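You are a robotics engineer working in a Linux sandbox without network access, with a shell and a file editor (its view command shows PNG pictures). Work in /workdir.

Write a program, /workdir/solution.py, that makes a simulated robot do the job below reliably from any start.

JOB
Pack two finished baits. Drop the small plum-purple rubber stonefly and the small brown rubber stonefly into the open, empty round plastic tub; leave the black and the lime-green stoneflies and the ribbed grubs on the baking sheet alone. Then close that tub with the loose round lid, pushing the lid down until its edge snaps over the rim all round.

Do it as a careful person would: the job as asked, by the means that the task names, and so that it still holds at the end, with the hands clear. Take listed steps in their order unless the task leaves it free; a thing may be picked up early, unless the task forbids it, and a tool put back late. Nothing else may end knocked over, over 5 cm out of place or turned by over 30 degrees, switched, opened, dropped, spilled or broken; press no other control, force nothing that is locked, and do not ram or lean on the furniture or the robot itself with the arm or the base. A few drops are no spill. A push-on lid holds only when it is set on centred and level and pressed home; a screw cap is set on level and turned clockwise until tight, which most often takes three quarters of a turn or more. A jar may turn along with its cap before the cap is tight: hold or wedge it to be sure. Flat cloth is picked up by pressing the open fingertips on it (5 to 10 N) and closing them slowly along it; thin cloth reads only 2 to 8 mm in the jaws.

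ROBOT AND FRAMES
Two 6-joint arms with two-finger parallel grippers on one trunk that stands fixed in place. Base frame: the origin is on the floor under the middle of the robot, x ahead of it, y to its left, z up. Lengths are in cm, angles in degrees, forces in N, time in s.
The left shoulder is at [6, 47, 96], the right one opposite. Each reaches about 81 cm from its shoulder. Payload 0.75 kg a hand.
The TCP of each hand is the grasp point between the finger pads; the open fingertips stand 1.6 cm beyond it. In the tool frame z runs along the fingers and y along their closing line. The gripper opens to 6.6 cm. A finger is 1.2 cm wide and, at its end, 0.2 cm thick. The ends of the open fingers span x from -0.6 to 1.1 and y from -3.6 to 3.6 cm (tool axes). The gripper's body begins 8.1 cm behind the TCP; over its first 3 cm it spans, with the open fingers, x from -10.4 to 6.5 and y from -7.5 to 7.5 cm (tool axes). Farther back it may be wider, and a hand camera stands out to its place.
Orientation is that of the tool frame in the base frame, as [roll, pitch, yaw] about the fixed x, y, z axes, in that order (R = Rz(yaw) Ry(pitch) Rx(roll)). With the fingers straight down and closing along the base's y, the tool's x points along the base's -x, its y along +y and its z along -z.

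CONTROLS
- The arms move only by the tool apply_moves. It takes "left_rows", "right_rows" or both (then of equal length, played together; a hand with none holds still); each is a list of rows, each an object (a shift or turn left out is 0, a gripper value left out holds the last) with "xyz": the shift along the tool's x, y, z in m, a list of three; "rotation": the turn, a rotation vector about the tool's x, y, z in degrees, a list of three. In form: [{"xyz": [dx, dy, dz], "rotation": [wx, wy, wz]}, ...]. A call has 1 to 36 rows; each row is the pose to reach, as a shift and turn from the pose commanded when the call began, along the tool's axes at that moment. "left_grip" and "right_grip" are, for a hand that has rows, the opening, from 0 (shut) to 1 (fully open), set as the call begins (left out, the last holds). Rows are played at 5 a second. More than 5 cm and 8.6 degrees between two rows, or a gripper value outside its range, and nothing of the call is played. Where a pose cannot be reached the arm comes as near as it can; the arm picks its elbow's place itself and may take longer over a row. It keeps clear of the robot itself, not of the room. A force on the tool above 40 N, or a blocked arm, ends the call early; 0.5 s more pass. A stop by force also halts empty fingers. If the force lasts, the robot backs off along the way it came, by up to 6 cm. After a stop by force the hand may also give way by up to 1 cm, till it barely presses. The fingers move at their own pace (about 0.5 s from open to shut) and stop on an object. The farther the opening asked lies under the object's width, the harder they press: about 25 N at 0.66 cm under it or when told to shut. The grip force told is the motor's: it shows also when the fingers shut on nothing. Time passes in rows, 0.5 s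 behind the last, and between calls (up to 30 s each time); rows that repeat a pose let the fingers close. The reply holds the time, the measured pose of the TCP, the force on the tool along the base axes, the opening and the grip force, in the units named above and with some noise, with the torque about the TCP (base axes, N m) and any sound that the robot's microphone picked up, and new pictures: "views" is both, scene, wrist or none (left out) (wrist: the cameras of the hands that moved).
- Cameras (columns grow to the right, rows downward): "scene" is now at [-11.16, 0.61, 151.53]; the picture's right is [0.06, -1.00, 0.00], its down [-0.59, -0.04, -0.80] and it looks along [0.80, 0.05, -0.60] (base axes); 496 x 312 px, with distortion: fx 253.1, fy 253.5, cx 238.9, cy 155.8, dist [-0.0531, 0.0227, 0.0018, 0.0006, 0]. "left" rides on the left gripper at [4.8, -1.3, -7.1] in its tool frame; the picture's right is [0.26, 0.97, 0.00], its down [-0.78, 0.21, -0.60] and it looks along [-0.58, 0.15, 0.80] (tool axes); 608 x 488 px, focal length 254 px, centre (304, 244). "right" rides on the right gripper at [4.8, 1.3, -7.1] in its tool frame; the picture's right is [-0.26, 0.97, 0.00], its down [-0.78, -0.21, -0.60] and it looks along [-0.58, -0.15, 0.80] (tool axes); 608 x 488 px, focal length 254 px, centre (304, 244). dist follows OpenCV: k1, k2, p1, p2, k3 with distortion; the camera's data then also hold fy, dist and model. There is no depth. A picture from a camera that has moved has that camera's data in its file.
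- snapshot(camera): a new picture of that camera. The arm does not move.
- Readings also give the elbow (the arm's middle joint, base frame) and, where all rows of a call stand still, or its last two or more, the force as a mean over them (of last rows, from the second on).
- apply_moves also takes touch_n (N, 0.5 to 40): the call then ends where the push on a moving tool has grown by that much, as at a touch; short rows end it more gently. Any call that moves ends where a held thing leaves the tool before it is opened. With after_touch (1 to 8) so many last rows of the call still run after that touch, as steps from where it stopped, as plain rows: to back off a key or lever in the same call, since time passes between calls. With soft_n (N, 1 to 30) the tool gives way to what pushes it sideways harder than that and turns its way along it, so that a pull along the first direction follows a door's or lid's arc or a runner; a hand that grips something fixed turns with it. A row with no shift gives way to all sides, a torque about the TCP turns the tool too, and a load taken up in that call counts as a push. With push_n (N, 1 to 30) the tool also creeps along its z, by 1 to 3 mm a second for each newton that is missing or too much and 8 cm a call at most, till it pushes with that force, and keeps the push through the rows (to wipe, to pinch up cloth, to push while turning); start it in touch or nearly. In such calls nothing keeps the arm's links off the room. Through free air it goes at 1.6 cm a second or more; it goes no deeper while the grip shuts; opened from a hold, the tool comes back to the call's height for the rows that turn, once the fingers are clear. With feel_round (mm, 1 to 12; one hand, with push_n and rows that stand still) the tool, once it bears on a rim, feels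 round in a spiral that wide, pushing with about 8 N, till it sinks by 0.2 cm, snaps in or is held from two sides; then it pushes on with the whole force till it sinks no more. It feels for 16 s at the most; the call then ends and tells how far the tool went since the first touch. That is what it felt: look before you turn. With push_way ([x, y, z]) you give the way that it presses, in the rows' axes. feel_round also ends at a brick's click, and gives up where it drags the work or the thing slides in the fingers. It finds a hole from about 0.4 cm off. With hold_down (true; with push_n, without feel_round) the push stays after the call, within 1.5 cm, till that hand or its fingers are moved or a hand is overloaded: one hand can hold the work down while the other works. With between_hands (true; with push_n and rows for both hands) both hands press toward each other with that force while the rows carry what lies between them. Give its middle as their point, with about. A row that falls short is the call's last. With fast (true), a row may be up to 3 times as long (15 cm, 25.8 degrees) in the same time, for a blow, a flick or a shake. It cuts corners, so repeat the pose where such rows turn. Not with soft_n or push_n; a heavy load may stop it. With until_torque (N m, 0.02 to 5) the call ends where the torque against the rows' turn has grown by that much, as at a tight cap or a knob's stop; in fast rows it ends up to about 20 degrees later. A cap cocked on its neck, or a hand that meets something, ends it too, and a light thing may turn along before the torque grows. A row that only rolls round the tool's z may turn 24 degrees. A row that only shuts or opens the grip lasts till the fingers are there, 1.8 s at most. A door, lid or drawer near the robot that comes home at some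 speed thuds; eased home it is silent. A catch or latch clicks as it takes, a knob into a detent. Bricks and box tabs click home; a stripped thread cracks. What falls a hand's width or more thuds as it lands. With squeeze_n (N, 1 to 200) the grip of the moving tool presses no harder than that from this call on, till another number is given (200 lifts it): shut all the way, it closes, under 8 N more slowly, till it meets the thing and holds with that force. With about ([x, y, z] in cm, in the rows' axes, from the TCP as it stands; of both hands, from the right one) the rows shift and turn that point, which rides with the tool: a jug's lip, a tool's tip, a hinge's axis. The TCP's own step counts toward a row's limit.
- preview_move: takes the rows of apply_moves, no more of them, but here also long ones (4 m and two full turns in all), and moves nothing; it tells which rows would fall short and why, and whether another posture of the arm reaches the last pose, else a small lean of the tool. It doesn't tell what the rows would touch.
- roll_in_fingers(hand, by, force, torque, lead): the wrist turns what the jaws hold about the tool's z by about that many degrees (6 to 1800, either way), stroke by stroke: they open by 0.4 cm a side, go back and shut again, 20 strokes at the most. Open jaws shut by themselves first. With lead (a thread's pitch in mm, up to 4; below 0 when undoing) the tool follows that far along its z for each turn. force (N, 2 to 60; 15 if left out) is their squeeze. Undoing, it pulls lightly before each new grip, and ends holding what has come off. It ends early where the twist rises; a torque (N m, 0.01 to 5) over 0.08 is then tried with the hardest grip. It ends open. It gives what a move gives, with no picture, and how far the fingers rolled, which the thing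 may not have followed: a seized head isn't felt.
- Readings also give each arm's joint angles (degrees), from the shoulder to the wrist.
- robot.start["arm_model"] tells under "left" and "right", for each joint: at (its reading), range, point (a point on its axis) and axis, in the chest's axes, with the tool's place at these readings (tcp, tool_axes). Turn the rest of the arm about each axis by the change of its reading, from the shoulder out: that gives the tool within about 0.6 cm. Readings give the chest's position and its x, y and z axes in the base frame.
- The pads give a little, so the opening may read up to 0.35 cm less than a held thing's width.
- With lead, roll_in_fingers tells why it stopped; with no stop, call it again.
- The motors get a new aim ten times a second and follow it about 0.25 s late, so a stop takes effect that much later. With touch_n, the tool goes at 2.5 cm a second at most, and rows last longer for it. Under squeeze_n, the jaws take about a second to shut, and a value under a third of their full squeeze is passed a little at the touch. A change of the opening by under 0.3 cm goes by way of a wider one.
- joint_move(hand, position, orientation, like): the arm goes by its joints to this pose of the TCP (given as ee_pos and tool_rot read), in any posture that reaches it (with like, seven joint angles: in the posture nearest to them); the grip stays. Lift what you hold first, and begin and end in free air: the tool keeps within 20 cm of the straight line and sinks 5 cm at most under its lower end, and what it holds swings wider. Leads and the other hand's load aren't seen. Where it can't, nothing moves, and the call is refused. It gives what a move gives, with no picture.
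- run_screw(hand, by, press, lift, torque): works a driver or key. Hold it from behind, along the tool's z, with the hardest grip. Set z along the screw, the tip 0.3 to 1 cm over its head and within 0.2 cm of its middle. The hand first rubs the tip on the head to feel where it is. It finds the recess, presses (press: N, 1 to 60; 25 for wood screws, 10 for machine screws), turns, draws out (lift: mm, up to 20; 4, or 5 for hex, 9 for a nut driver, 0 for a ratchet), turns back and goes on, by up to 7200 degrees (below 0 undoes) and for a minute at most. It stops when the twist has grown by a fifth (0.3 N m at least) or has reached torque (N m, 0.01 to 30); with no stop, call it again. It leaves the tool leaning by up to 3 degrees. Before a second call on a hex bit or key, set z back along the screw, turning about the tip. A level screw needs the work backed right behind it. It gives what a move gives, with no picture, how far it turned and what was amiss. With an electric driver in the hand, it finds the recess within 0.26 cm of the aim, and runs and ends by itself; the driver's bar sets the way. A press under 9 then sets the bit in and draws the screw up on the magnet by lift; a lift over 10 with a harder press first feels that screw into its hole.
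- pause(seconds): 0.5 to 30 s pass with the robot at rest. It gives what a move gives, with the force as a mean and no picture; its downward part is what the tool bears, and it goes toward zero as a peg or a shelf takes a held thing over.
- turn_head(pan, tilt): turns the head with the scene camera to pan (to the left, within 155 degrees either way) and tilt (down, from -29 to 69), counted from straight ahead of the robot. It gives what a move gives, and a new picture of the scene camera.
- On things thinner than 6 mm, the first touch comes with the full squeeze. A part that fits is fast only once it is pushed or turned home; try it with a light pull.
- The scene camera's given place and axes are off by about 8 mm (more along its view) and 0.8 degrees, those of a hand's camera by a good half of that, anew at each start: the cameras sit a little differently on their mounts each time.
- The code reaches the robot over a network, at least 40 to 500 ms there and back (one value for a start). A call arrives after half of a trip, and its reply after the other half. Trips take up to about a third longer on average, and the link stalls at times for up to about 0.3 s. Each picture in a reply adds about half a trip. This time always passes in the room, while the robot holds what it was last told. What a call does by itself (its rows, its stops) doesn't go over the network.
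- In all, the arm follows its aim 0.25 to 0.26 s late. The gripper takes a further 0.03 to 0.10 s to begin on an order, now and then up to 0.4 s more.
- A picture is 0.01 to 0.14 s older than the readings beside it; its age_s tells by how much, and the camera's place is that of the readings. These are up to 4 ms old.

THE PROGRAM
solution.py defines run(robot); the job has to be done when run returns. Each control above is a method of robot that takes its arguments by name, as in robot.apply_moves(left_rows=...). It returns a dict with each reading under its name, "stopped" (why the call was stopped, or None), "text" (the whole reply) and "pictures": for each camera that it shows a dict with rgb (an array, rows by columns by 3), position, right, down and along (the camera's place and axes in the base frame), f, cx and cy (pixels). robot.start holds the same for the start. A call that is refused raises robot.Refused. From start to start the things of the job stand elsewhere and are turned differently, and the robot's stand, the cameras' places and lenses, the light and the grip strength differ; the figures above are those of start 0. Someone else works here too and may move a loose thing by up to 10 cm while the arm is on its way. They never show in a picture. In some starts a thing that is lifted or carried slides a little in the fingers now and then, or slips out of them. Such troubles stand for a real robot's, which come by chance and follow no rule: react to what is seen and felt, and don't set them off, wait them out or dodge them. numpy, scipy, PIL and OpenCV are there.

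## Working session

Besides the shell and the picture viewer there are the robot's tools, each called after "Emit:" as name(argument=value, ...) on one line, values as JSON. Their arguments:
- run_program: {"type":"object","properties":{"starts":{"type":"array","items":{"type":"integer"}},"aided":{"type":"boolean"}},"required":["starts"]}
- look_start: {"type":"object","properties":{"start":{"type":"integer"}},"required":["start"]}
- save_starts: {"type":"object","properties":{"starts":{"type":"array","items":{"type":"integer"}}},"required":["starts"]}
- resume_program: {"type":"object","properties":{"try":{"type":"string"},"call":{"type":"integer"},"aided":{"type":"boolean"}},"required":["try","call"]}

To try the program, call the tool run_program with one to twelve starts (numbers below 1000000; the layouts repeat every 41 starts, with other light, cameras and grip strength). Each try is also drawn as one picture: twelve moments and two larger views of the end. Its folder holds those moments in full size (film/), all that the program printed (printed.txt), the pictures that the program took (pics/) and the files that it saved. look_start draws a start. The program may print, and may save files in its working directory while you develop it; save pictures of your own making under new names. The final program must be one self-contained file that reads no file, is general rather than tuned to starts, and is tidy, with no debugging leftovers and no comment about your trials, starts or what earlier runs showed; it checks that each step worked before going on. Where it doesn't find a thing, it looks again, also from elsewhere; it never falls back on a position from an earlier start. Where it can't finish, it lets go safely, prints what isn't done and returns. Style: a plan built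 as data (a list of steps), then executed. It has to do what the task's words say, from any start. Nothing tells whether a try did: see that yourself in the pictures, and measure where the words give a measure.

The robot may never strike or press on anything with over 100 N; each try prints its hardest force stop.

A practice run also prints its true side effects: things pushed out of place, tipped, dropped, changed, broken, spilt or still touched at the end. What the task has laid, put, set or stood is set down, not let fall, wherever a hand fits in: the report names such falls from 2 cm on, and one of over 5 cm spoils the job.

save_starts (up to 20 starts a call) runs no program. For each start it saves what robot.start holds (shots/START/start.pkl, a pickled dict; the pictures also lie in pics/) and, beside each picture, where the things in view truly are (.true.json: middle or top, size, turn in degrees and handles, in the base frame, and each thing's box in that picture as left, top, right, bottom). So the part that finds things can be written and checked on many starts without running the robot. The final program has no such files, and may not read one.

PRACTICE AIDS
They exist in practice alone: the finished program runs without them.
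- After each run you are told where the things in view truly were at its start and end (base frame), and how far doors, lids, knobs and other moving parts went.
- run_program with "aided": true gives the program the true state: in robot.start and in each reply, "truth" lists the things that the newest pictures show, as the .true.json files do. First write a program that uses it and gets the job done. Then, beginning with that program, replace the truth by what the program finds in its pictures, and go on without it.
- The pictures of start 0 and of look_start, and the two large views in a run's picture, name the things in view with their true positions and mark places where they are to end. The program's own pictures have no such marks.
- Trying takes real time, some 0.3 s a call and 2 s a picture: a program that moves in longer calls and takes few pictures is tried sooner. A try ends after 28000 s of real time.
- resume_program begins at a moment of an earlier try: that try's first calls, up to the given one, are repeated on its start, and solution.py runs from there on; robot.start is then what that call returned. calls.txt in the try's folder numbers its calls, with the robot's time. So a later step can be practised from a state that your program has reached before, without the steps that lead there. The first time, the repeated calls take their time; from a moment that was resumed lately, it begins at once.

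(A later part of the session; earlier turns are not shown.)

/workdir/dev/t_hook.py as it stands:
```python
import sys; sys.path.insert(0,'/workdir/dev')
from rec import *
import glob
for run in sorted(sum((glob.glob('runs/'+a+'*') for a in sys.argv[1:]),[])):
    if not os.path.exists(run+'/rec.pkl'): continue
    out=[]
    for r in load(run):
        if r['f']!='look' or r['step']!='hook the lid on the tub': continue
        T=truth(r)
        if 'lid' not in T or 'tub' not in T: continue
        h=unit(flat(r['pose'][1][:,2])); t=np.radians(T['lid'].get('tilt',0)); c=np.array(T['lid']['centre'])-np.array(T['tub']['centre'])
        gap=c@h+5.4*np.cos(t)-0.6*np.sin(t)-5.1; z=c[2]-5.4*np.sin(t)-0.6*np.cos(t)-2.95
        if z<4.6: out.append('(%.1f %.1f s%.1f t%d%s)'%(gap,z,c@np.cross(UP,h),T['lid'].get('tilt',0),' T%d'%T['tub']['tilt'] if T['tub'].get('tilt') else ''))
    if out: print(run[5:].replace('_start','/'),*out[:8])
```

Emit:
run_program(starts=[128,129,130,131,132,133,134,135,136,137], aided=true)

```text
start 128: the program ran to its end; ended at 262 s after 137 calls; force stops 0; side effects: none; picture: runs/070_start128/film.png
truly, at the start (base frame, cm): plum stonefly middle [41.5, 26.0, 94.3], turned 174.0 degrees; bait tub middle [37.1, 4.8, 97.0], turned -169.0 degrees; brown stonefly middle [46.3, 28.4, 94.3], turned -71.0 degrees; tool drawer middle [43.6, -37.4, 83.5], slid to 0.0 (shut 0.0, open 30.0); jug cap middle [61.9, 12.0, 101.2], turned -90.0 degrees; tub lid middle [62.9, 9.7, 99.9], turned -90.0 degrees; plastisol puck middle [62.9, 9.7, 96.7], turned -90.0 degrees; bait tub middle [62.9, 9.7, 97.4], turned -90.0 degrees; hook drawer middle [43.6, 5.4, 83.5], slid to 0.0 (shut 0.0, open 30.0); tub lid middle [42.0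, -10.0, 94.6], turned -90.0 degrees
truly, at the end (base frame, cm): bait tub middle [36.9, 5.7, 97.0], turned -169.0 degrees; tool drawer middle [43.6, -37.4, 83.5], slid to 0.0 (shut 0.0, open 30.0)
truly, parts that move: tool drawer slides from 0 (shut) to 300 (open) mm: 0 at the start, 0 to 0 on the way, 0 at the end; hook drawer slides from 0 (shut) to 300 (open) mm: 0 at the start, 0 to 0 on the way, 0 at the end
done

start 129: the program ran to its end; ended at 263 s after 132 calls; force stops 0; side effects: none; picture: runs/070_start129/film.png
truly, at the start (base frame, cm): plum stonefly middle [44.4, 24.1, 94.3], turned -50.0 degrees; bait tub middle [43.7, 8.8, 97.0], turned -90.0 degrees; brown stonefly middle [34.0, 28.6, 94.3], turned 35.0 degrees; jug cap middle [61.9, 17.0, 101.2], turned -90.0 degrees; tool drawer middle [43.6, -32.4, 83.5], slid to 0.0 (shut 0.0, open 30.0); tub lid middle [62.9, 14.7, 99.9], turned -90.0 degrees; plastisol puck middle [62.9, 14.7, 96.7], turned -90.0 degrees; bait tub middle [62.9, 14.7, 97.4], turned -90.0 degrees; hook drawer middle [43.6, 10.4, 83.5], slid to 0.0 (shut 0.0, open 30.0); tub lid middle [42.0, -5.0, 94.6], turned -90.0 degrees; chartreuse bottle cap middle [56.0, -82.0, 108.0], turned -90.0 degrees
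truly, at the end (base frame, cm): bait tub middle [42.2, 9.3, 97.0], turned -89.0 degrees; tool drawer middle [43.6, -32.4, 83.5], slid to 0.0 (shut 0.0, open 30.0); tub lid middle [42.2, 9.3, 99.6], turned -71.0 degrees; chartreuse bottle cap middle [56.0, -82.0, 108.0], turned -90.0 degrees
truly, parts that move: tool drawer slides from 0 (shut) to 300 (open) mm: 0 at the start, 0 to 0 on the way, 0 at the end; hook drawer slides from 0 (shut) to 300 (open) mm: 0 at the start, 0 to 0 on the way, 0 at the end
done

start 130: the program ran to its end; ended at 452 s after 196 calls; force stops 5, the hardest at 40 N; side effects: none; picture: runs/070_start130/film.png
truly, at the start (base frame, cm): plum stonefly middle [44.5, 4.1, 94.3], turned -81.0 degrees; bait tub middle [45.3, -7.5, 97.0], turned -44.0 degrees; brown stonefly middle [49.1, 8.0, 94.3], turned 47.0 degrees; tub lid middle [52.0, -25.0, 94.6], turned -90.0 degrees; hook drawer middle [53.6, -9.6, 83.5], slid to 0.0 (shut 0.0, open 30.0)
truly, at the end (base frame, cm): plum stonefly middle [45.3, -7.3, 94.7], turned -46.0 degrees; bait tub middle [45.3, -7.5, 97.0], turned -44.0 degrees; brown stonefly middle [48.8, 8.8, 94.3], turned -19.0 degrees; tub lid middle [52.0, -25.0, 94.6], turned -90.0 degrees; tool drawer middle [53.6, -52.4, 83.5], slid to 0.0 (shut 0.0, open 30.0)
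truly, parts that move: hook drawer slides from 0 (shut) to 300 (open) mm: 0 at the start, 0 to 0 on the way, 0 at the end; tool drawer slides from 0 (shut) to 300 (open) mm: 0 at the start, 0 to 0 on the way, 0 at the end
drop the brown stonefly: the left arm was stopped: stopped in row 3 (left hand): the force on the tool passed its limit at 40 N (the readings are from after the stop); the commanded pose is now the measured one
drop the brown stonefly: the left arm was stopped: stopped in row 6 (left hand): the force on the tool passed its limit at 40 N (the readings are from after the stop); the commanded pose is now the measured one
drop the brown stonefly: the left arm was stopped: stopped in row 7 (left hand): the force on the tool passed its limit at 40 N (the readings are from after the stop); the commanded pose is now the measured one
drop the brown stonefly: the left arm was stopped: stopped in row 6 (left hand): the force on the tool passed its limit at 40 N (the readings are from after the stop); the commanded pose is now the measured one
drop the brown stonefly: the left arm was stopped: stopped in row 5 (left hand): the force on the tool passed its limit at 40 N (the readings are from after the stop); the commanded pose is now the measured one
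not done: drop the brown stonefly, slide the lid near the edge, slide the lid over the edge, pinch the lid, hook the lid on the tub, let the lid down, look at the lid, level the lid, keep the tub in its place, press the lid home

start 131: the program ran to its end; ended at 288 s after 147 calls; force stops 0; side effects: none; picture: runs/070_start131/film.png
truly, at the start (base frame, cm): plum stonefly middle [52.8, 20.7, 94.3], turned 42.0 degrees; bait tub middle [50.9, 1.5, 97.0], turned -153.0 degrees; brown stonefly middle [39.9, 12.0, 94.3], turned -160.0 degrees; tool drawer middle [53.6, -42.4, 83.5], slid to 0.0 (shut 0.0, open 30.0); tub lid middle [52.0, -15.0, 94.6], turned -90.0 degrees
truly, at the end (base frame, cm): plum stonefly middle [50.6, 1.2, 94.7], turned -50.0 degrees; bait tub middle [50.4, 1.2, 97.0], turned -153.0 degrees; brown stonefly middle [51.2, -1.6, 94.7], turned 157.0 degrees; tool drawer middle [53.6, -42.4, 83.5], slid to 0.0 (shut 0.0, open 30.0)
truly, parts that move: tool drawer slides from 0 (shut) to 300 (open) mm: 0 at the start, 0 to 0 on the way, 0 at the end; hook drawer slides from 0 (shut) to 300 (open) mm: 0 at the start, 0 to 0 on the way, 0 at the end
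done

start 132: the program ran to its end; ended at 300 s after 158 calls; force stops 0; side effects: none; picture: runs/070_start132/film.png
truly, at the start (base frame, cm): plum stonefly middle [52.5, 13.5, 94.3], turned -157.0 degrees; bait tub middle [41.6, 12.4, 97.0], turned 7.0 degrees; brown stonefly middle [32.0, 19.1, 94.3], turned 58.0 degrees; tool drawer middle [48.6, -37.4, 83.5], slid to 0.0 (shut 0.0, open 30.0); tub lid middle [47.0, -10.0, 94.6], turned -90.0 degrees; jug cap middle [66.9, 12.0, 101.2], turned -90.0 degrees; hook drawer middle [48.6, 5.4, 83.5], slid to 0.0 (shut 0.0, open 30.0); tub lid middle [67.9, 9.7, 99.9], turned -90.0 degrees
truly, at the end (base frame, cm): bait tub middle [40.8, 12.2, 97.0], turned 7.0 degrees; tub lid middle [40.8, 12.2, 99.6], turned -82.0 degrees; tool drawer middle [48.6, -37.4, 83.5], slid to 0.0 (shut 0.0, open 30.0)
truly, parts that move: tool drawer slides from 0 (shut) to 300 (open) mm: 0 at the start, 0 to 0 on the way, 0 at the end; hook drawer slides from 0 (shut) to 300 (open) mm: 0 at the start, 0 to 0 on the way, 0 at the end
pick up the plum stonefly: the left arm was stopped: stopped in row 3 (left hand): the held thing left the tool; the commanded pose is now the measured one
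done

start 133: the program ran to its end; ended at 301 s after 139 calls; force stops 0; side effects: none; picture: runs/070_start133/film.png
truly, at the start (base frame, cm): plum stonefly middle [41.2, 4.1, 94.3], turned -145.0 degrees; bait tub middle [47.8, -10.4, 97.0], turned -69.0 degrees; brown stonefly middle [37.2, 9.7, 94.3], turned -73.0 degrees; tub lid middle [47.0, -30.0, 94.6], turned -90.0 degrees; hook drawer middle [48.6, -14.6, 83.5], slid to 0.0 (shut 0.0, open 30.0); jug cap middle [66.9, -8.0, 101.2], turned -90.0 degrees; tub lid middle [67.9, -10.3, 99.9], turned -90.0 degrees; plastisol puck middle [67.9, -10.3, 96.7], turned -90.0 degrees; bait tub middle [67.9, -10.3, 97.4], turned -90.0 degrees
truly, at the end (base frame, cm): plum stonefly middle [48.3, -9.8, 94.7], turned -140.0 degrees; bait tub middle [47.2, -10.8, 97.0], turned -68.0 degrees; brown stonefly middle [48.0, -11.1, 94.7], turned -139.0 degrees; tool drawer middle [48.6, -57.4, 83.5], slid to 0.0 (shut 0.0, open 30.0); tub lid middle [47.2, -10.8, 99.6], turned -89.0 degrees
truly, parts that move: hook drawer slides from 0 (shut) to 300 (open) mm: 0 at the start, 0 to 0 on the way, 0 at the end; tool drawer slides from 0 (shut) to 300 (open) mm: 0 at the start, 0 to 0 on the way, 0 at the end
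done

start 134: the program ran to its end; ended at 280 s after 133 calls; force stops 0; side effects: none; picture: runs/070_start134/film.png
truly, at the start (base frame, cm): plum stonefly middle [48.7, 27.2, 94.3], turned 152.0 degrees; bait tub middle [37.2, 11.0, 97.0], turned 17.0 degrees; brown stonefly middle [28.8, 22.4, 94.3], turned -106.0 degrees; jug cap middle [61.9, 17.0, 101.2], turned -90.0 degrees; tool drawer middle [43.6, -32.4, 83.5], slid to 0.0 (shut 0.0, open 30.0); tub lid middle [62.9, 14.7, 99.9], turned -90.0 degrees; plastisol puck middle [62.9, 14.7, 96.7], turned -90.0 degrees; bait tub middle [62.9, 14.7, 97.4], turned -90.0 degrees; hook drawer middle [43.6, 10.4, 83.5], slid to 0.0 (shut 0.0, open 30.0); tub lid middle [42.0, -5.0, 94.6], turned -90.0 degrees; chartreuse bottle cap middle [56.0, -82.0, 108.0], turned -90.0 degrees
truly, at the end (base frame, cm): bait tub middle [35.8, 11.7, 97.0], turned 18.0 degrees; tool drawer middle [43.6, -32.4, 83.5], slid to 0.0 (shut 0.0, open 30.0); tub lid middle [35.8, 11.7, 99.6], turned -82.0 degrees; chartreuse bottle cap middle [56.0, -82.0, 108.0], turned -90.0 degrees
truly, parts that move: tool drawer slides from 0 (shut) to 300 (open) mm: 0 at the start, 0 to 0 on the way, 0 at the end; hook drawer slides from 0 (shut) to 300 (open) mm: 0 at the start, 0 to 0 on the way, 0 at the end
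done

start 135: the program ran to its end; ended at 279 s after 132 calls; force stops 0; side effects: none; picture: runs/070_start135/film.png
truly, at the start (base frame, cm): plum stonefly middle [42.1, 19.2, 94.3], turned 173.0 degrees; bait tub middle [40.0, 10.3, 97.0], turned -87.0 degrees; brown stonefly middle [41.4, 30.1, 94.3], turned -106.0 degrees; jug cap middle [61.9, 17.0, 101.2], turned -90.0 degrees; tool drawer middle [43.6, -32.4, 83.5], slid to 0.0 (shut 0.0, open 30.0); tub lid middle [42.0, -5.0, 94.6], turned -90.0 degrees; tub lid middle [62.9, 14.7, 99.9], turned -90.0 degrees; hook drawer middle [43.6, 10.4, 83.5], slid to 0.0 (shut 0.0, open 30.0); plastisol puck middle [62.9, 14.7, 96.7], turned -90.0 degrees; bait tub middle [62.9, 14.7, 97.4], turned -90.0 degrees
truly, at the end (base frame, cm): bait tub middle [39.3, 10.5, 97.0], turned -83.0 degrees; tool drawer middle [43.6, -32.4, 83.5], slid to 0.0 (shut 0.0, open 30.0); tub lid middle [39.3, 10.5, 99.7], turned -73.0 degrees
truly, parts that move: tool drawer slides from 0 (shut) to 300 (open) mm: 0 at the start, 0 to 0 on the way, 0 at the end; hook drawer slides from 0 (shut) to 300 (open) mm: 0 at the start, 0 to 0 on the way, 0 at the end
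done

start 136: the program ran to its end; ended at 319 s after 151 calls; force stops 0; side effects: none; picture: runs/070_start136/film.png
truly, at the start (base frame, cm): plum stonefly middle [33.9, 13.0, 94.3], turned -75.0 degrees; bait tub middle [34.0, -8.1, 97.0], turned -121.0 degrees; tub lid middle [42.0, -25.0, 94.6], turned -90.0 degrees; hook drawer middle [43.6, -9.6, 83.5], slid to 0.0 (shut 0.0, open 30.0); jug cap middle [61.9, -3.0, 101.2], turned -90.0 degrees; tub lid middle [62.9, -5.3, 99.9], turned -90.0 degrees; plastisol puck middle [62.9, -5.3, 96.7], turned -90.0 degrees; bait tub middle [62.9, -5.3, 97.4], turned -90.0 degrees
truly, at the end (base frame, cm): plum stonefly middle [33.2, -8.7, 94.7], turned -60.0 degrees; bait tub middle [32.9, -7.8, 97.0], turned -120.0 degrees; tool drawer middle [43.6, -52.4, 83.5], slid to 0.0 (shut 0.0, open 30.0); tub lid middle [32.9, -7.8, 99.6], turned -88.0 degrees
truly, parts that move: hook drawer slides from 0 (shut) to 300 (open) mm: 0 at the start, 0 to 0 on the way, 0 at the end; tool drawer slides from 0 (shut) to 300 (open) mm: 0 at the start, 0 to 0 on the way, 0 at the end
pick up the plum stonefly: the plum stonefly is no longer where it was
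done

start 137: the program ran to its end; ended at 290 s after 130 calls; force stops 0; side effects: none; picture: runs/070_start137/film.png
truly, at the start (base frame, cm): plum stonefly middle [39.5, 31.3, 94.3], turned 179.0 degrees; bait tub middle [34.3, 11.1, 97.0], turned -23.0 degrees; brown stonefly middle [31.2, 26.1, 94.3], turned -125.0 degrees; tool drawer middle [43.6, -32.4, 83.5], slid to 0.0 (shut 0.0, open 30.0); jug cap middle [61.9, 17.0, 101.2], turned -90.0 degrees; tub lid middle [62.9, 14.7, 99.9], turned -90.0 degrees; hook drawer middle [43.6, 10.4, 83.5], slid to 0.0 (shut 0.0, open 30.0); plastisol puck middle [62.9, 14.7, 96.7], turned -90.0 degrees; bait tub middle [62.9, 14.7, 97.4], turned -90.0 degrees; tub lid middle [42.0, -5.0, 94.6], turned -90.0 degrees; chartreuse bottle cap middle [56.0, -82.0, 108.0], turned -90.0 degrees
truly, at the end (base frame, cm): bait tub middle [32.8, 11.6, 97.0], turned -20.0 degrees; tool drawer middle [43.6, -32.4, 83.5], slid to 0.0 (shut 0.0, open 30.0); tub lid middle [32.8, 11.6, 99.6], turned -89.0 degrees; chartreuse bottle cap middle [56.0, -82.0, 108.0], turned -90.0 degrees
truly, parts that move: tool drawer slides from 0 (shut) to 300 (open) mm: 0 at the start, 0 to 0 on the way, 0 at the end; hook drawer slides from 0 (shut) to 300 (open) mm: 0 at the start, 0 to 0 on the way, 0 at the end
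done
```

```bash
cd /workdir; python3 dev/sum.py runs/070* | cut -c1-420; python3 dev/t_hook.py 070
```

```text
070_start128 t262 op0.82 -0.2,0.0,2.7/0 m0.5 [-1.2 1. ] stray [-0.4 -0.4] SNAP P done
070_start129 t263 op0.73 0.0,-0.1,2.7/0 m1.5 [-0.5 -0.2] stray [-1.1 0.1] SNAP P done
070_start130 t452 <drop the brown: the left arm was stopped: stopped in row 3 (left hand): the forc> <drop the brown: the left arm was stopped: stopped in row 6 (left hand): the forc> <drop the brown: the left arm was stopped: stopped in row 7 (left hand): the forc> <drop the brown: the left arm was stopped: stopped in row 6 (left hand): the forc> <drop the brown: the left arm was stopped: stopped in row 5 (left hand
070_start131 t288 op0.71 0.1,-0.3,2.6/0 m0.4 [-0.3 0.2] stray [-0. -0.1] P SNAP done
070_start132 t300 <pick up the pl: the left arm was stopped: stopped in row 3 (left hand): the held> op0.74 0.0,0.0,2.7/0 m0.8 [-1. -0.2] stray [-0.2 0.3] SNAP P done
070_start133 t301 op0.71 0.0,-0.2,2.7/0 m0.5 [-0.4 0.1] stray [-0.3 -0.2] P SNAP done
070_start134 t279 op0.63 0.0,0.0,2.7/0 m1.4 [-0.1 -0.8] stray [-0.8 0.6] SNAP P done
070_start135 t278 op0.66 0.0,0.0,2.7/0 m0.8 [-0.3 -0.8] stray [-0.5 0.3] P SNAP done
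070_start136 t319 <pick up the pl: the plum stonefly is no longer where it was> op0.68 0.0,0.0,2.7/0 m1.1 [-0.4 0.1] stray [-0.5 0.2] SNAP P done
070_start137 t290 op0.75 0.0,0.0,2.7/0 m1.3 [-0.2 -0.6] stray [-0.7 0.8] SNAP P done
070/128 (-4.6 4.4 s2.1 t37) (1.2 3.9 s0.2 t20) (1.0 1.4 s0.1 t21) (0.9 -0.4 s0.0 t21) (-0.1 -0.6 s-0.0 t21)
070/129 (1.0 3.5 s0.3 t22) (1.0 1.2 s0.3 t21) (0.9 -0.6 s0.2 t21) (-0.1 -0.7 s0.0 t21)
070/131 (0.5 3.5 s1.0 t21) (0.8 1.3 s0.3 t21) (0.9 -0.5 s0.1 t21) (-0.0 -0.3 s0.2 t21)
070/132 (1.2 3.9 s0.2 t21) (1.2 1.2 s-0.3 t21) (1.1 -0.5 s-0.1 t21) (0.0 -0.6 s0.0 t21)
070/133 (0.7 3.4 s0.2 t21) (0.8 1.4 s-0.0 t21) (0.8 -0.5 s-0.0 t21) (-0.1 -0.7 s-0.0 t21)
070/134 (0.4 2.6 s-0.1 t26) (1.1 0.9 s-0.1 t25) (1.1 -0.5 s0.0 t24) (-0.1 -0.5 s-0.1 t24)
070/135 (0.5 3.2 s-0.4 t26) (0.7 1.0 s-0.3 t26) (0.7 -0.7 s-0.3 t26) (-0.2 -0.9 s-0.1 t26)
070/136 (-5.2 4.4 s-0.0 t43) (0.8 3.2 s0.4 t27) (1.1 1.1 s-0.2 t27) (0.8 -0.8 s0.0 t27) (-0.2 -0.7 s0.1 t27)
070/137 (0.9 3.2 s0.1 t22) (0.9 1.0 s-0.1 t22) (1.0 -0.6 s-0.1 t21) (-0.2 -0.7 s-0.1 t22)
```

```bash
cd /workdir; ls runs | tail -15; wc -l src/*.py; python3 dev/sum.py runs/070_start130 | head -50
```

```text
069_start104
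069_start124
069_start125
069_start126
069_start127
070_start128
070_start129
070_start130
070_start131
070_start132
070_start133
070_start134
070_start135
070_start136
070_start137
  150 src/a_head.py
  341 src/b_vision.py
  276 src/c_arm.py
  630 src/d_job.py
   47 src/e_plan.py
   87 src/z_debug.py
 1531 total
070_start130 t452 <drop the brown: the left arm was stopped: stopped in row 3 (left hand): the forc> <drop the brown: the left arm was stopped: stopped in row 6 (left hand): the forc> <drop the brown: the left arm was stopped: stopped in row 7 (left hand): the forc> <drop the brown: the left arm was stopped: stopped in row 6 (left hand): the forc> <drop the brown: the left arm was stopped: stopped in row 5 (left hand): the forc> not done: drop the brown stonefly, slide
```

```bash
cd /workdir; cat src/a_head.py src/c_arm.py
```

```text
"""Pack the plum and the brown stonefly into the open tub and snap its lid on.

The lid is wider than the jaws, so it is slid over the bench's front edge, pinched
there, hooked over the tub's far rim, let down and pressed until it snaps.
Lengths are in cm, angles in degrees, and places in the robot's base frame.
"""
from collections import Counter, namedtuple
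from itertools import product

import cv2
import numpy as np
from scipy.ndimage import gaussian_filter, gaussian_filter1d, map_coordinates
from scipy.spatial.transform import Rotation

UP = np.array([0.0, 0.0, 1.0])
BENCH = 94.0  # height datum of the bench top; each hand is levelled against it by sight

# Round things, as convex parts, each given by the (radius, height) of its circles.
LID = (((5.7, 0.0), (5.7, 0.2)), ((5.6, 0.2), (5.49, 1.2)))
TUB = (((4.24, 0.36), (4.99, 4.86)), ((5.1, 4.86), (5.1, 5.9)))
LID_RADIUS, LID_HEIGHT, SKIRT_RADIUS, SEAT_HEIGHT = 5.7, 1.2, 5.4, 5.1
TUB_RADIUS, TUB_HEIGHT, TUB_FLOOR_RADIUS = 5.1, 5.9, 4.0

# The hand, in its tool frame.
JAW = 6.6
TIP = np.array([0.4, 0.0, 1.6])  # middle between the fingers' ends
CAMERA = {"left": np.array([4.8, -1.3, -7.1]), "right": np.array([4.8, 1.3, -7.1])}
TIP_X = (0.94, -0.09)  # corners of a finger's end
FLARE = (0.195, 0.5, -0.18)  # growth per cm behind the end: camera side, outward, far side

# The arms: six joints each, with the elbow above and a ball wrist.
SHOULDER = {"left": np.array([6.0, 47.0, 96.0]), "right": np.array([6.0, -47.0, 96.0])}
JOINT_SIGNS = {"left": np.array([-1, 1, 1, -1, 1, -1]), "right": np.ones(6)}
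JOINT_LOW = np.array([-170, -100, 17, -170, -100, -170])
JOINT_HIGH = np.array([170, 67, 160, 170, 123, 170])
UPPER_ARM, FOREARM, ELBOW_OFFSET = 30.59, 30.0, 11.23
HAND = np.array([0.0, 0.0, 20.0])  # from the wrist to the TCP
# Degrees by which a joint trails its command, rising and falling: unloaded, and per cm of lever.
TRAIL = np.array([[-0.11, -0.53, -0.05, -0.18, -0.27, -0.13], [0.14, 0.05, 0.82, 0.14, 0.23, 0.2]])
TRAIL_BY_LEVER = np.array([[0, 0.017, 0, 0.08, 0.065, 0], [0, 0.052, 0, 0.08, 0.065, 0]])
STIFFNESS, LIGHT_TOUCH = 16.0, 11.0  # N per cm; N, as read with the joints' friction
EASY_REACH = 57.0  # of the wrist, with the elbow well bent
PARK = np.array([24.0, 0.0, 20.0])  # from the shoulder
TRAVEL_HEIGHT = BENCH + 18

WORK_MIDDLE, WORK_RADIUS = np.array([45.0, 0.0, BENCH]), 45.0  # what the arms reach
SEARCH_RADIUS, SEARCH_LOOKS = 40.0, 12  # round the tub
LOOK_DISTANCE, LEANS = 11.0, range(0, 51, 5)
FLY_OPENING, RELEASE_OPENING, FLY_SQUEEZE = 3.0, 1.6, 15
GRASP_SKEWS = (0, 0, 30, -30)  # off the fly's length, from one grasp to the next
HELD = (0.15, 1.6)  # the openings at which a fly or the lid is in the jaws
SLIDE_OPENING, PRESS_OPENING = 2.6, 0.4
NEAR_EDGE = 11.0
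BRINK, BRINK_SLACK = 1.5, 0.8  # how far the lid's middle stays on the bench when it hangs over
BITE = 1.9  # of the fingertips over the lid's edge: it can droop, but not swing out
PINCH_PITCH, HOOK_TILT = 5, 21
# The lid's far skirt by the tub's rim: gap beyond it, height over it, cm a row.
HOOKING = ((1.1, 3.5, 2.5), (1.1, 1.2, 1.0), (1.1, -0.6, 0.7), (-0.2, -0.65, 0.3))
# The lower fingertip by the tub's rim: gap before it, height over it, the hand's pitch.
LOWERING = ((-0.6, 1.3, 29), (0.4, 0.9, 35), (1.4, 0.8, 41), (2.4, 0.7, 46), (4.2, 0.6, 50))
LOOSE_OPENING = 3.6
LEVEL = 3.5  # the most that a seated lid seems to tilt
STRAY = 3.0  # the farthest that the tub may be left from its place
PRESS_FORCES = (13, 15, 17)
PLAIN, CLEAR = 0.48, 0.65  # shares of an outline that must be seen to go by it, and to be sure
ATTEMPTS = 5  # at each step


class Trouble(Exception):
    """A step did not work; the plan says where to take the job up again."""


class Refusal(Trouble):
    """The robot refused a call and did not move."""


# ---------------------------------------------------------------- geometry

def unit(v):
    return np.asarray(v, float) / np.linalg.norm(v, axis=-1, keepdims=True)


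def flat(v):
    return np.array([v[0], v[1], 0.0])


def flat_distance(a, b):
    return np.linalg.norm((a - b)[..., :2], axis=-1)


def at_height(p, z):
    return np.array([p[0], p[1], z])


def heading(yaw):
    return np.array([np.cos(np.radians(yaw)), np.sin(np.radians(yaw)), 0.0])


def bearing(v):
    return np.degrees(np.arctan2(v[1], v[0]))


def wrap(angle, period=360.0):
    return (angle + period / 2) % period - period / 2


def turn(vector):
    return Rotation.from_rotvec(vector, degrees=True).as_matrix()


def turn_vector(matrix):
    return Rotation.from_matrix(matrix).as_rotvec(degrees=True)


def tilt_to(axis):
    """The least rotation that takes the upright to `axis`."""
    about = np.cross(UP, axis)
    sine = np.linalg.norm(about)
    return turn(about * np.degrees(np.arctan2(sine, axis[2])) / max(sine, 1e-9))


def about_y(angle):
    c, s = np.cos(np.radians(angle)), np.sin(np.radians(angle))
    return np.array([[c, 0, s], [0, 1, 0], [-s, 0, c]])


def about_z(angle):
    c, s = np.cos(np.radians(angle)), np.sin(np.radians(angle))
    return np.array([[c, -s, 0], [s, c, 0], [0, 0, 1]])


def pointing(yaw, lean, roll=0.0):
    """Tool axes with the fingers leaning from straight down toward `yaw`."""
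    return about_z(yaw) @ about_y(180 - lean) @ about_z(roll)


def circles(shape, count):
    a = np.linspace(0, 2 * np.pi, count, endpoint=False)
    return np.concatenate([np.c_[r * np.cos(a), r * np.sin(a), np.full(count, z)]
                           for r, z in shape])


def grid(*axes):
    return np.stack(np.meshgrid(*axes, indexing="ij"), -1).reshape(-1, len(axes))


def span(half, step):
    return np.arange(-half, half + step / 2, step)


# ---------------------------------------------------------------- arms

Pose = namedtuple("Pose", "tip axes")


def forward(side, q):
    """The pose of the fingertips at the joint angles `q`."""
    swivel = about_z(q[0])
    forearm = swivel @ about_y(q[1] + q[2])
    wrist = (SHOULDER[side] + UPPER_ARM * (swivel @ about_y(q[1] + ELBOW_OFFSET))[:, 2]
             + FOREARM * forearm[:, 2])
    axes = forearm @ about_z(q[3]) @ about_y(q[4]) @ about_z(q[5])
    return Pose(wrist + axes @ (HAND + TIP), axes)


def inverse(side, pose, bend):
    """Joint angles for `pose`, with the wrist bent to the side `bend` (1 or -1)."""
    wrist = pose.tip - pose.axes @ (HAND + TIP) - SHOULDER[side]
    cosine = (wrist @ wrist - UPPER_ARM ** 2 - FOREARM ** 2) / (2 * UPPER_ARM * FOREARM)
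    elbow = np.arccos(np.clip(cosine, -1, 1))
    upper = np.degrees(np.arctan2(np.hypot(wrist[0], wrist[1]), wrist[2]) - np.arctan2(
        FOREARM * np.sin(elbow), UPPER_ARM + FOREARM * np.cos(elbow)))
    swivel, elbow = bearing(wrist), np.degrees(elbow)
    rest = (about_z(swivel) @ about_y(upper + elbow)).T @ pose.axes
    return np.array([swivel, upper - ELBOW_OFFSET, elbow + ELBOW_OFFSET,
                     bearing(bend * rest[:, 2]),
                     bend * np.degrees(np.arccos(np.clip(rest[2, 2], -1, 1))),
                     bearing(bend * rest[2] * [-1, 1, 0])])


def trails(side, q):
    """How far each joint trails its command at `q`, when it rises and when it falls."""
    heights = np.array([backed(forward(side, q + change), 16).tip[2]
                        for change in np.eye(7, 6, -1)])
    return TRAIL + TRAIL_BY_LEVER * np.degrees(heights[0] - heights[1:])


def joint_room(side, poses, bend):
    """Degrees that the poses leave to the nearest joint limit or to a straight wrist."""
    q = np.array([inverse(side, pose, bend) for pose in poses])
    if len(q) > 1 and abs(np.diff(q, axis=0)).max() > 150:
        return -1.0
    return min((q - JOINT_LOW).min(), (JOINT_HIGH - q).min(), abs(q[:, 4]).min() - 5)


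def between(a, b, step=3.0, angle=6.0):
    """Poses on the straight way from `a` to `b`, at most `step` and `angle` apart."""
    rotation = turn_vector(b.axes @ a.axes.T)
    count = int(max(np.linalg.norm(b.tip - a.tip) / step, np.linalg.norm(rotation) / angle)) + 1
    return [Pose(a.tip + (b.tip - a.tip) * t, turn(rotation * t) @ a.axes)
            for t in np.arange(1, count + 1) / count]


def shifted(pose, shift):
    return Pose(pose.tip + shift, pose.axes)


def backed(pose, distance):
    return shifted(pose, -distance * pose.axes[:, 2])


def touching(place, axes, opening=0.0):
    """The pose in which the lowest part of the fingers' ends is at `place`."""
    return Pose(place + axes @ [0.75 * axes[2, 0], opening / 2 * np.tanh(8 * axes[2, 1]), 0], axes)


def raised(side, pose):
    """The pose at travel height, drawn in toward the shoulder as far as reach needs."""
    pose = Pose(at_height(pose.tip, max(pose.tip[2], TRAVEL_HEIGHT)), pose.axes)
    wrist = pose.tip - pose.axes @ (HAND + TIP) - SHOULDER[side]
    excess = np.linalg.norm(flat(wrist)) - np.sqrt(EASY_REACH ** 2 - wrist[2] ** 2)
    return shifted(pose, -max(excess, 0) * unit(flat(wrist)))


def finger_points(side, opening, backs):
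    """Corners of a finger's sections at `backs` cm behind its end, in the tool frame."""
    return np.array([[x + flare * back, side * (opening / 2 + out * (0.2 + FLARE[1] * back)),
                      TIP[2] - back]
                     for back in backs for x, flare in zip(TIP_X, FLARE[::2]) for out in (0, 1)])


def hand_points(opening):
    """Points on the fingers and on the parts behind them, measured from the tip."""
    fingers = [finger_points(side, opening, np.arange(0, 9.1, 0.75)) for side in (-1, 1)]
    body = grid(np.linspace(-10.4, 6.5, 9), np.linspace(-7.5, 7.5, 8), [-8.1])
    camera = grid([3.2, 6.5], span(3.4, 1.7), [0.0])
    camera[:, 2] = -7.1 + 0.75 * (camera[:, 0] - 4.8)
    return np.vstack(fingers) - TIP, np.vstack([body, camera]) - TIP


def placed(points, pose):
    return pose.tip + points @ pose.axes.T


def tub_room(points, foot, inside=False):
    """The least gap between the points and the tub's wall, seen from outside or inside."""
    radius, height = flat_distance(points, foot), points[:, 2] - foot[2]
    gap = radius - np.interp(height, (0, TUB_HEIGHT), (TUB_FLOOR_RADIUS, TUB_RADIUS))
    gap = -gap if inside else gap
    over = np.hypot(gap if inside else np.maximum(gap, 0), height - TUB_HEIGHT)
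    return np.where(height > TUB_HEIGHT, over, gap).min()


class Link:
    """The robot with its newest readings and all that its microphone has heard."""

    def __init__(self, robot):
        self.robot, self.reply, self.heard = robot, robot.start, ""

    def call(self, control, **arguments):
        try:
            reply = getattr(self.robot, control)(**arguments)
        except self.robot.Refused as refusal:
            raise Refusal(f"{control} was refused: {refusal}") from refusal
        self.reply = {**self.reply, **reply}
        self.heard += "".join(line for line in reply["text"].splitlines() if "heard" in line)
        return self.reply


class Arm:
    """One arm. Its soft joints trail their commands, so it aims ahead by that much."""

    def __init__(self, link, side):
        self.link, self.side, self.bend = link, side, 1
        self.command = None  # the commanded pose, while it is known
        self.mount, self.mount_contrast = np.zeros(3), 0.0
        self.parked = False

    def reading(self, name):
        return self.link.reply[f"{self.side}_{name}"]

    @property
    def pose(self):
        axes = Rotation.from_euler("xyz", self.reading("tool_rot"), degrees=True).as_matrix()
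        return Pose(self.reading("ee_pos") + axes @ TIP, axes)

    @property
    def opening(self):
        return self.reading("opening")

    def joints(self, pose):
        return inverse(self.side, pose, self.bend)

    def swing(self, pose, bend):
        """Goes to `pose` by the joints, which also makes the commanded pose known."""
        like = inverse(self.side, pose, bend) * JOINT_SIGNS[self.side]
        self.command = None
        reply = self.link.call(
            "joint_move", hand=self.side, position=(pose.tip - pose.axes @ TIP).tolist(),
            orientation=Rotation.from_matrix(pose.axes).as_euler("xyz", degrees=True).tolist(),
            like=np.insert(like, 2, 0.0).tolist())
        self.bend = 1 if self.reading("joint angles")[5] > 0 else -1
        if reply["stopped"]:
            raise Trouble(f"the {self.side} arm was stopped: {reply['stopped']}")
        self.command = pose

    def swing_over(self, goal, bend):
        """Swings to `goal` at travel height: at once or, if that is refused, in stages."""
        self.rise()
        start, goal = self.joints(self.pose), raised(self.side, goal)
        try:
            self.swing(goal, bend)
        except Refusal:
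            for q in np.linspace(start, inverse(self.side, goal, bend), 5)[1:]:
                if abs(q[4]) > 5:
                    self.swing(raised(self.side, forward(self.side, q)), np.sign(q[4]))

    def play(self, commands, **options):
        """Plays the commanded poses as rows."""
        commands = [pose for a, b in zip([self.command] + commands, commands)
                    for pose in between(a, b, 4.0, 8.0)]
        for first in range(0, len(commands), 36):
            start, part = self.command, commands[first:first + 36]
            origin = start.tip - start.axes @ TIP
            rows = [{"xyz": ((pose.tip - pose.axes @ TIP - origin) @ start.axes / 100).tolist(),
                     "rotation": turn_vector(start.axes.T @ pose.axes).tolist()} for pose in part]
            reply = self.link.call("apply_moves", **{f"{self.side}_rows": rows}, **options)
            self.command = self.pose if reply["stopped"] else part[-1]
            if reply["stopped"]:
                raise Trouble(f"the {self.side} arm was stopped: {reply['stopped']}")

    def commands_along(self, poses):
        """The commands that lead through `poses`; the first takes up the joints' slack."""
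        last = self.joints(self.pose)
        trail, commands = last - self.joints(self.command), []
        beyond = np.clip(trail - trails(self.side, last), [[-0.7], [0]], [[0], [0.7]])
        for pose in poses:
            q = self.joints(pose)
            change = np.where(abs(q - last) > 0.08, q - last, 0)
            trail = np.select([change > 0, change < 0], list(trails(self.side, q) + beyond), trail)
            if not commands:
                commands.append(forward(self.side, last - trail))
            commands.append(forward(self.side, q - trail))
            last = last + change
        return commands

    def follow(self, goals, step=2.5, **options):
        """Goes in straight lines through the `goals`, by `step` cm a row."""
        poses = [pose for a, b in zip([self.pose, *goals], goals) for pose in between(a, b, step)]
        if joint_room(self.side, poses, self.bend) < 0:
            raise Trouble(f"the {self.side} arm can't reach there")
        commands = self.commands_along(poses)
        self.play(commands + commands[-1:] * 2, **options)

    def go(self, goal, step=2.5):
        self.follow([goal], step)

    def settle(self, goal, tolerance=0.2, step=2.5):
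        """Goes to `goal` and corrects till the readings agree."""
        for _ in range(4):
            self.go(goal, step)
            if np.linalg.norm(self.pose.tip - goal.tip) < tolerance:
                break

    def rise(self):
        """Goes up to travel height, or as near to it as the arm can."""
        self.play(between(self.command, raised(self.side, self.command), 2.5))

    def travel(self, goal, bend=1):
        """Goes to a pose that lies clear above the things on the bench."""
        self.parked = False
        if self.command is None:
            self.swing(self.pose, self.bend)
        if bend != self.bend or joint_room(self.side, between(self.pose, goal), bend) < 5:
            self.swing_over(goal, bend)
        self.go(goal)

    def park(self):
        if not self.parked:
            self.travel(Pose(SHOULDER[self.side] + PARK, pointing(0, 0)))
            self.parked = True

    def grip(self, opening, squeeze=200):
        self.play([self.command] * 2, squeeze_n=squeeze, **{f"{self.side}_grip": opening / JAW})

    def press(self, force, seconds, goal=None):
        """Presses down with `force`, standing still or sliding to `goal`."""
        commands = self.commands_along(between(self.pose, goal, 0.6)) if goal else [self.command]
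        self.play(commands + commands[-1:] * int(5 * seconds), push_n=force,
                  push_way=(-UP @ self.command.axes).tolist())

    def ease_off(self):
        """Takes most of a press's load off the fingertips, but leaves them in touch."""
        rise = np.clip((self.reading("force")[2] - LIGHT_TOUCH) / STIFFNESS, 0, 0.7)
        self.play([shifted(self.command, rise * UP)] * 2)

    def lift_off(self, height):
        """Rises from a press, after which the commanded height is not known."""
        goal = self.pose.tip[2] + height
        for _ in range(6):
            missing = goal - self.pose.tip[2]
            if missing < 0.4:
                break
            self.play(between(self.command, shifted(self.command, missing * UP), 1.0))
        self.swing(self.pose, self.bend)

    def withdraw(self, distance):
        """Backs off along the fingers, after which the commanded pose is known again."""
        self.command = self.command or self.pose
        self.play(between(self.command, backed(self.command, distance), 1.0))
        self.swing(self.pose, self.bend)

    def look(self):
        """A picture of the hand's camera, with its mount corrected and the fingers masked."""
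        picture = self.link.call("snapshot", camera=self.side)["pictures"][self.side]
        tip, axes = self.pose
        origin = tip - axes @ TIP
        if self.opening > JAW - 0.2 and self.mount_contrast < 0.7:
            mount, contrast = mount_offset(View(picture, (picture["position"] - origin) @ axes,
                                                axes.T @ camera_axes(picture)), self.opening)
            if contrast > self.mount_contrast:
                self.mount, self.mount_contrast = mount, contrast
        view = View(picture, picture["position"] + axes @ self.mount)
        for side in (-1, 1):
            view.hide(origin + finger_points(side, self.opening, (0.0, 7.0)) @ axes.T)
        return view
```

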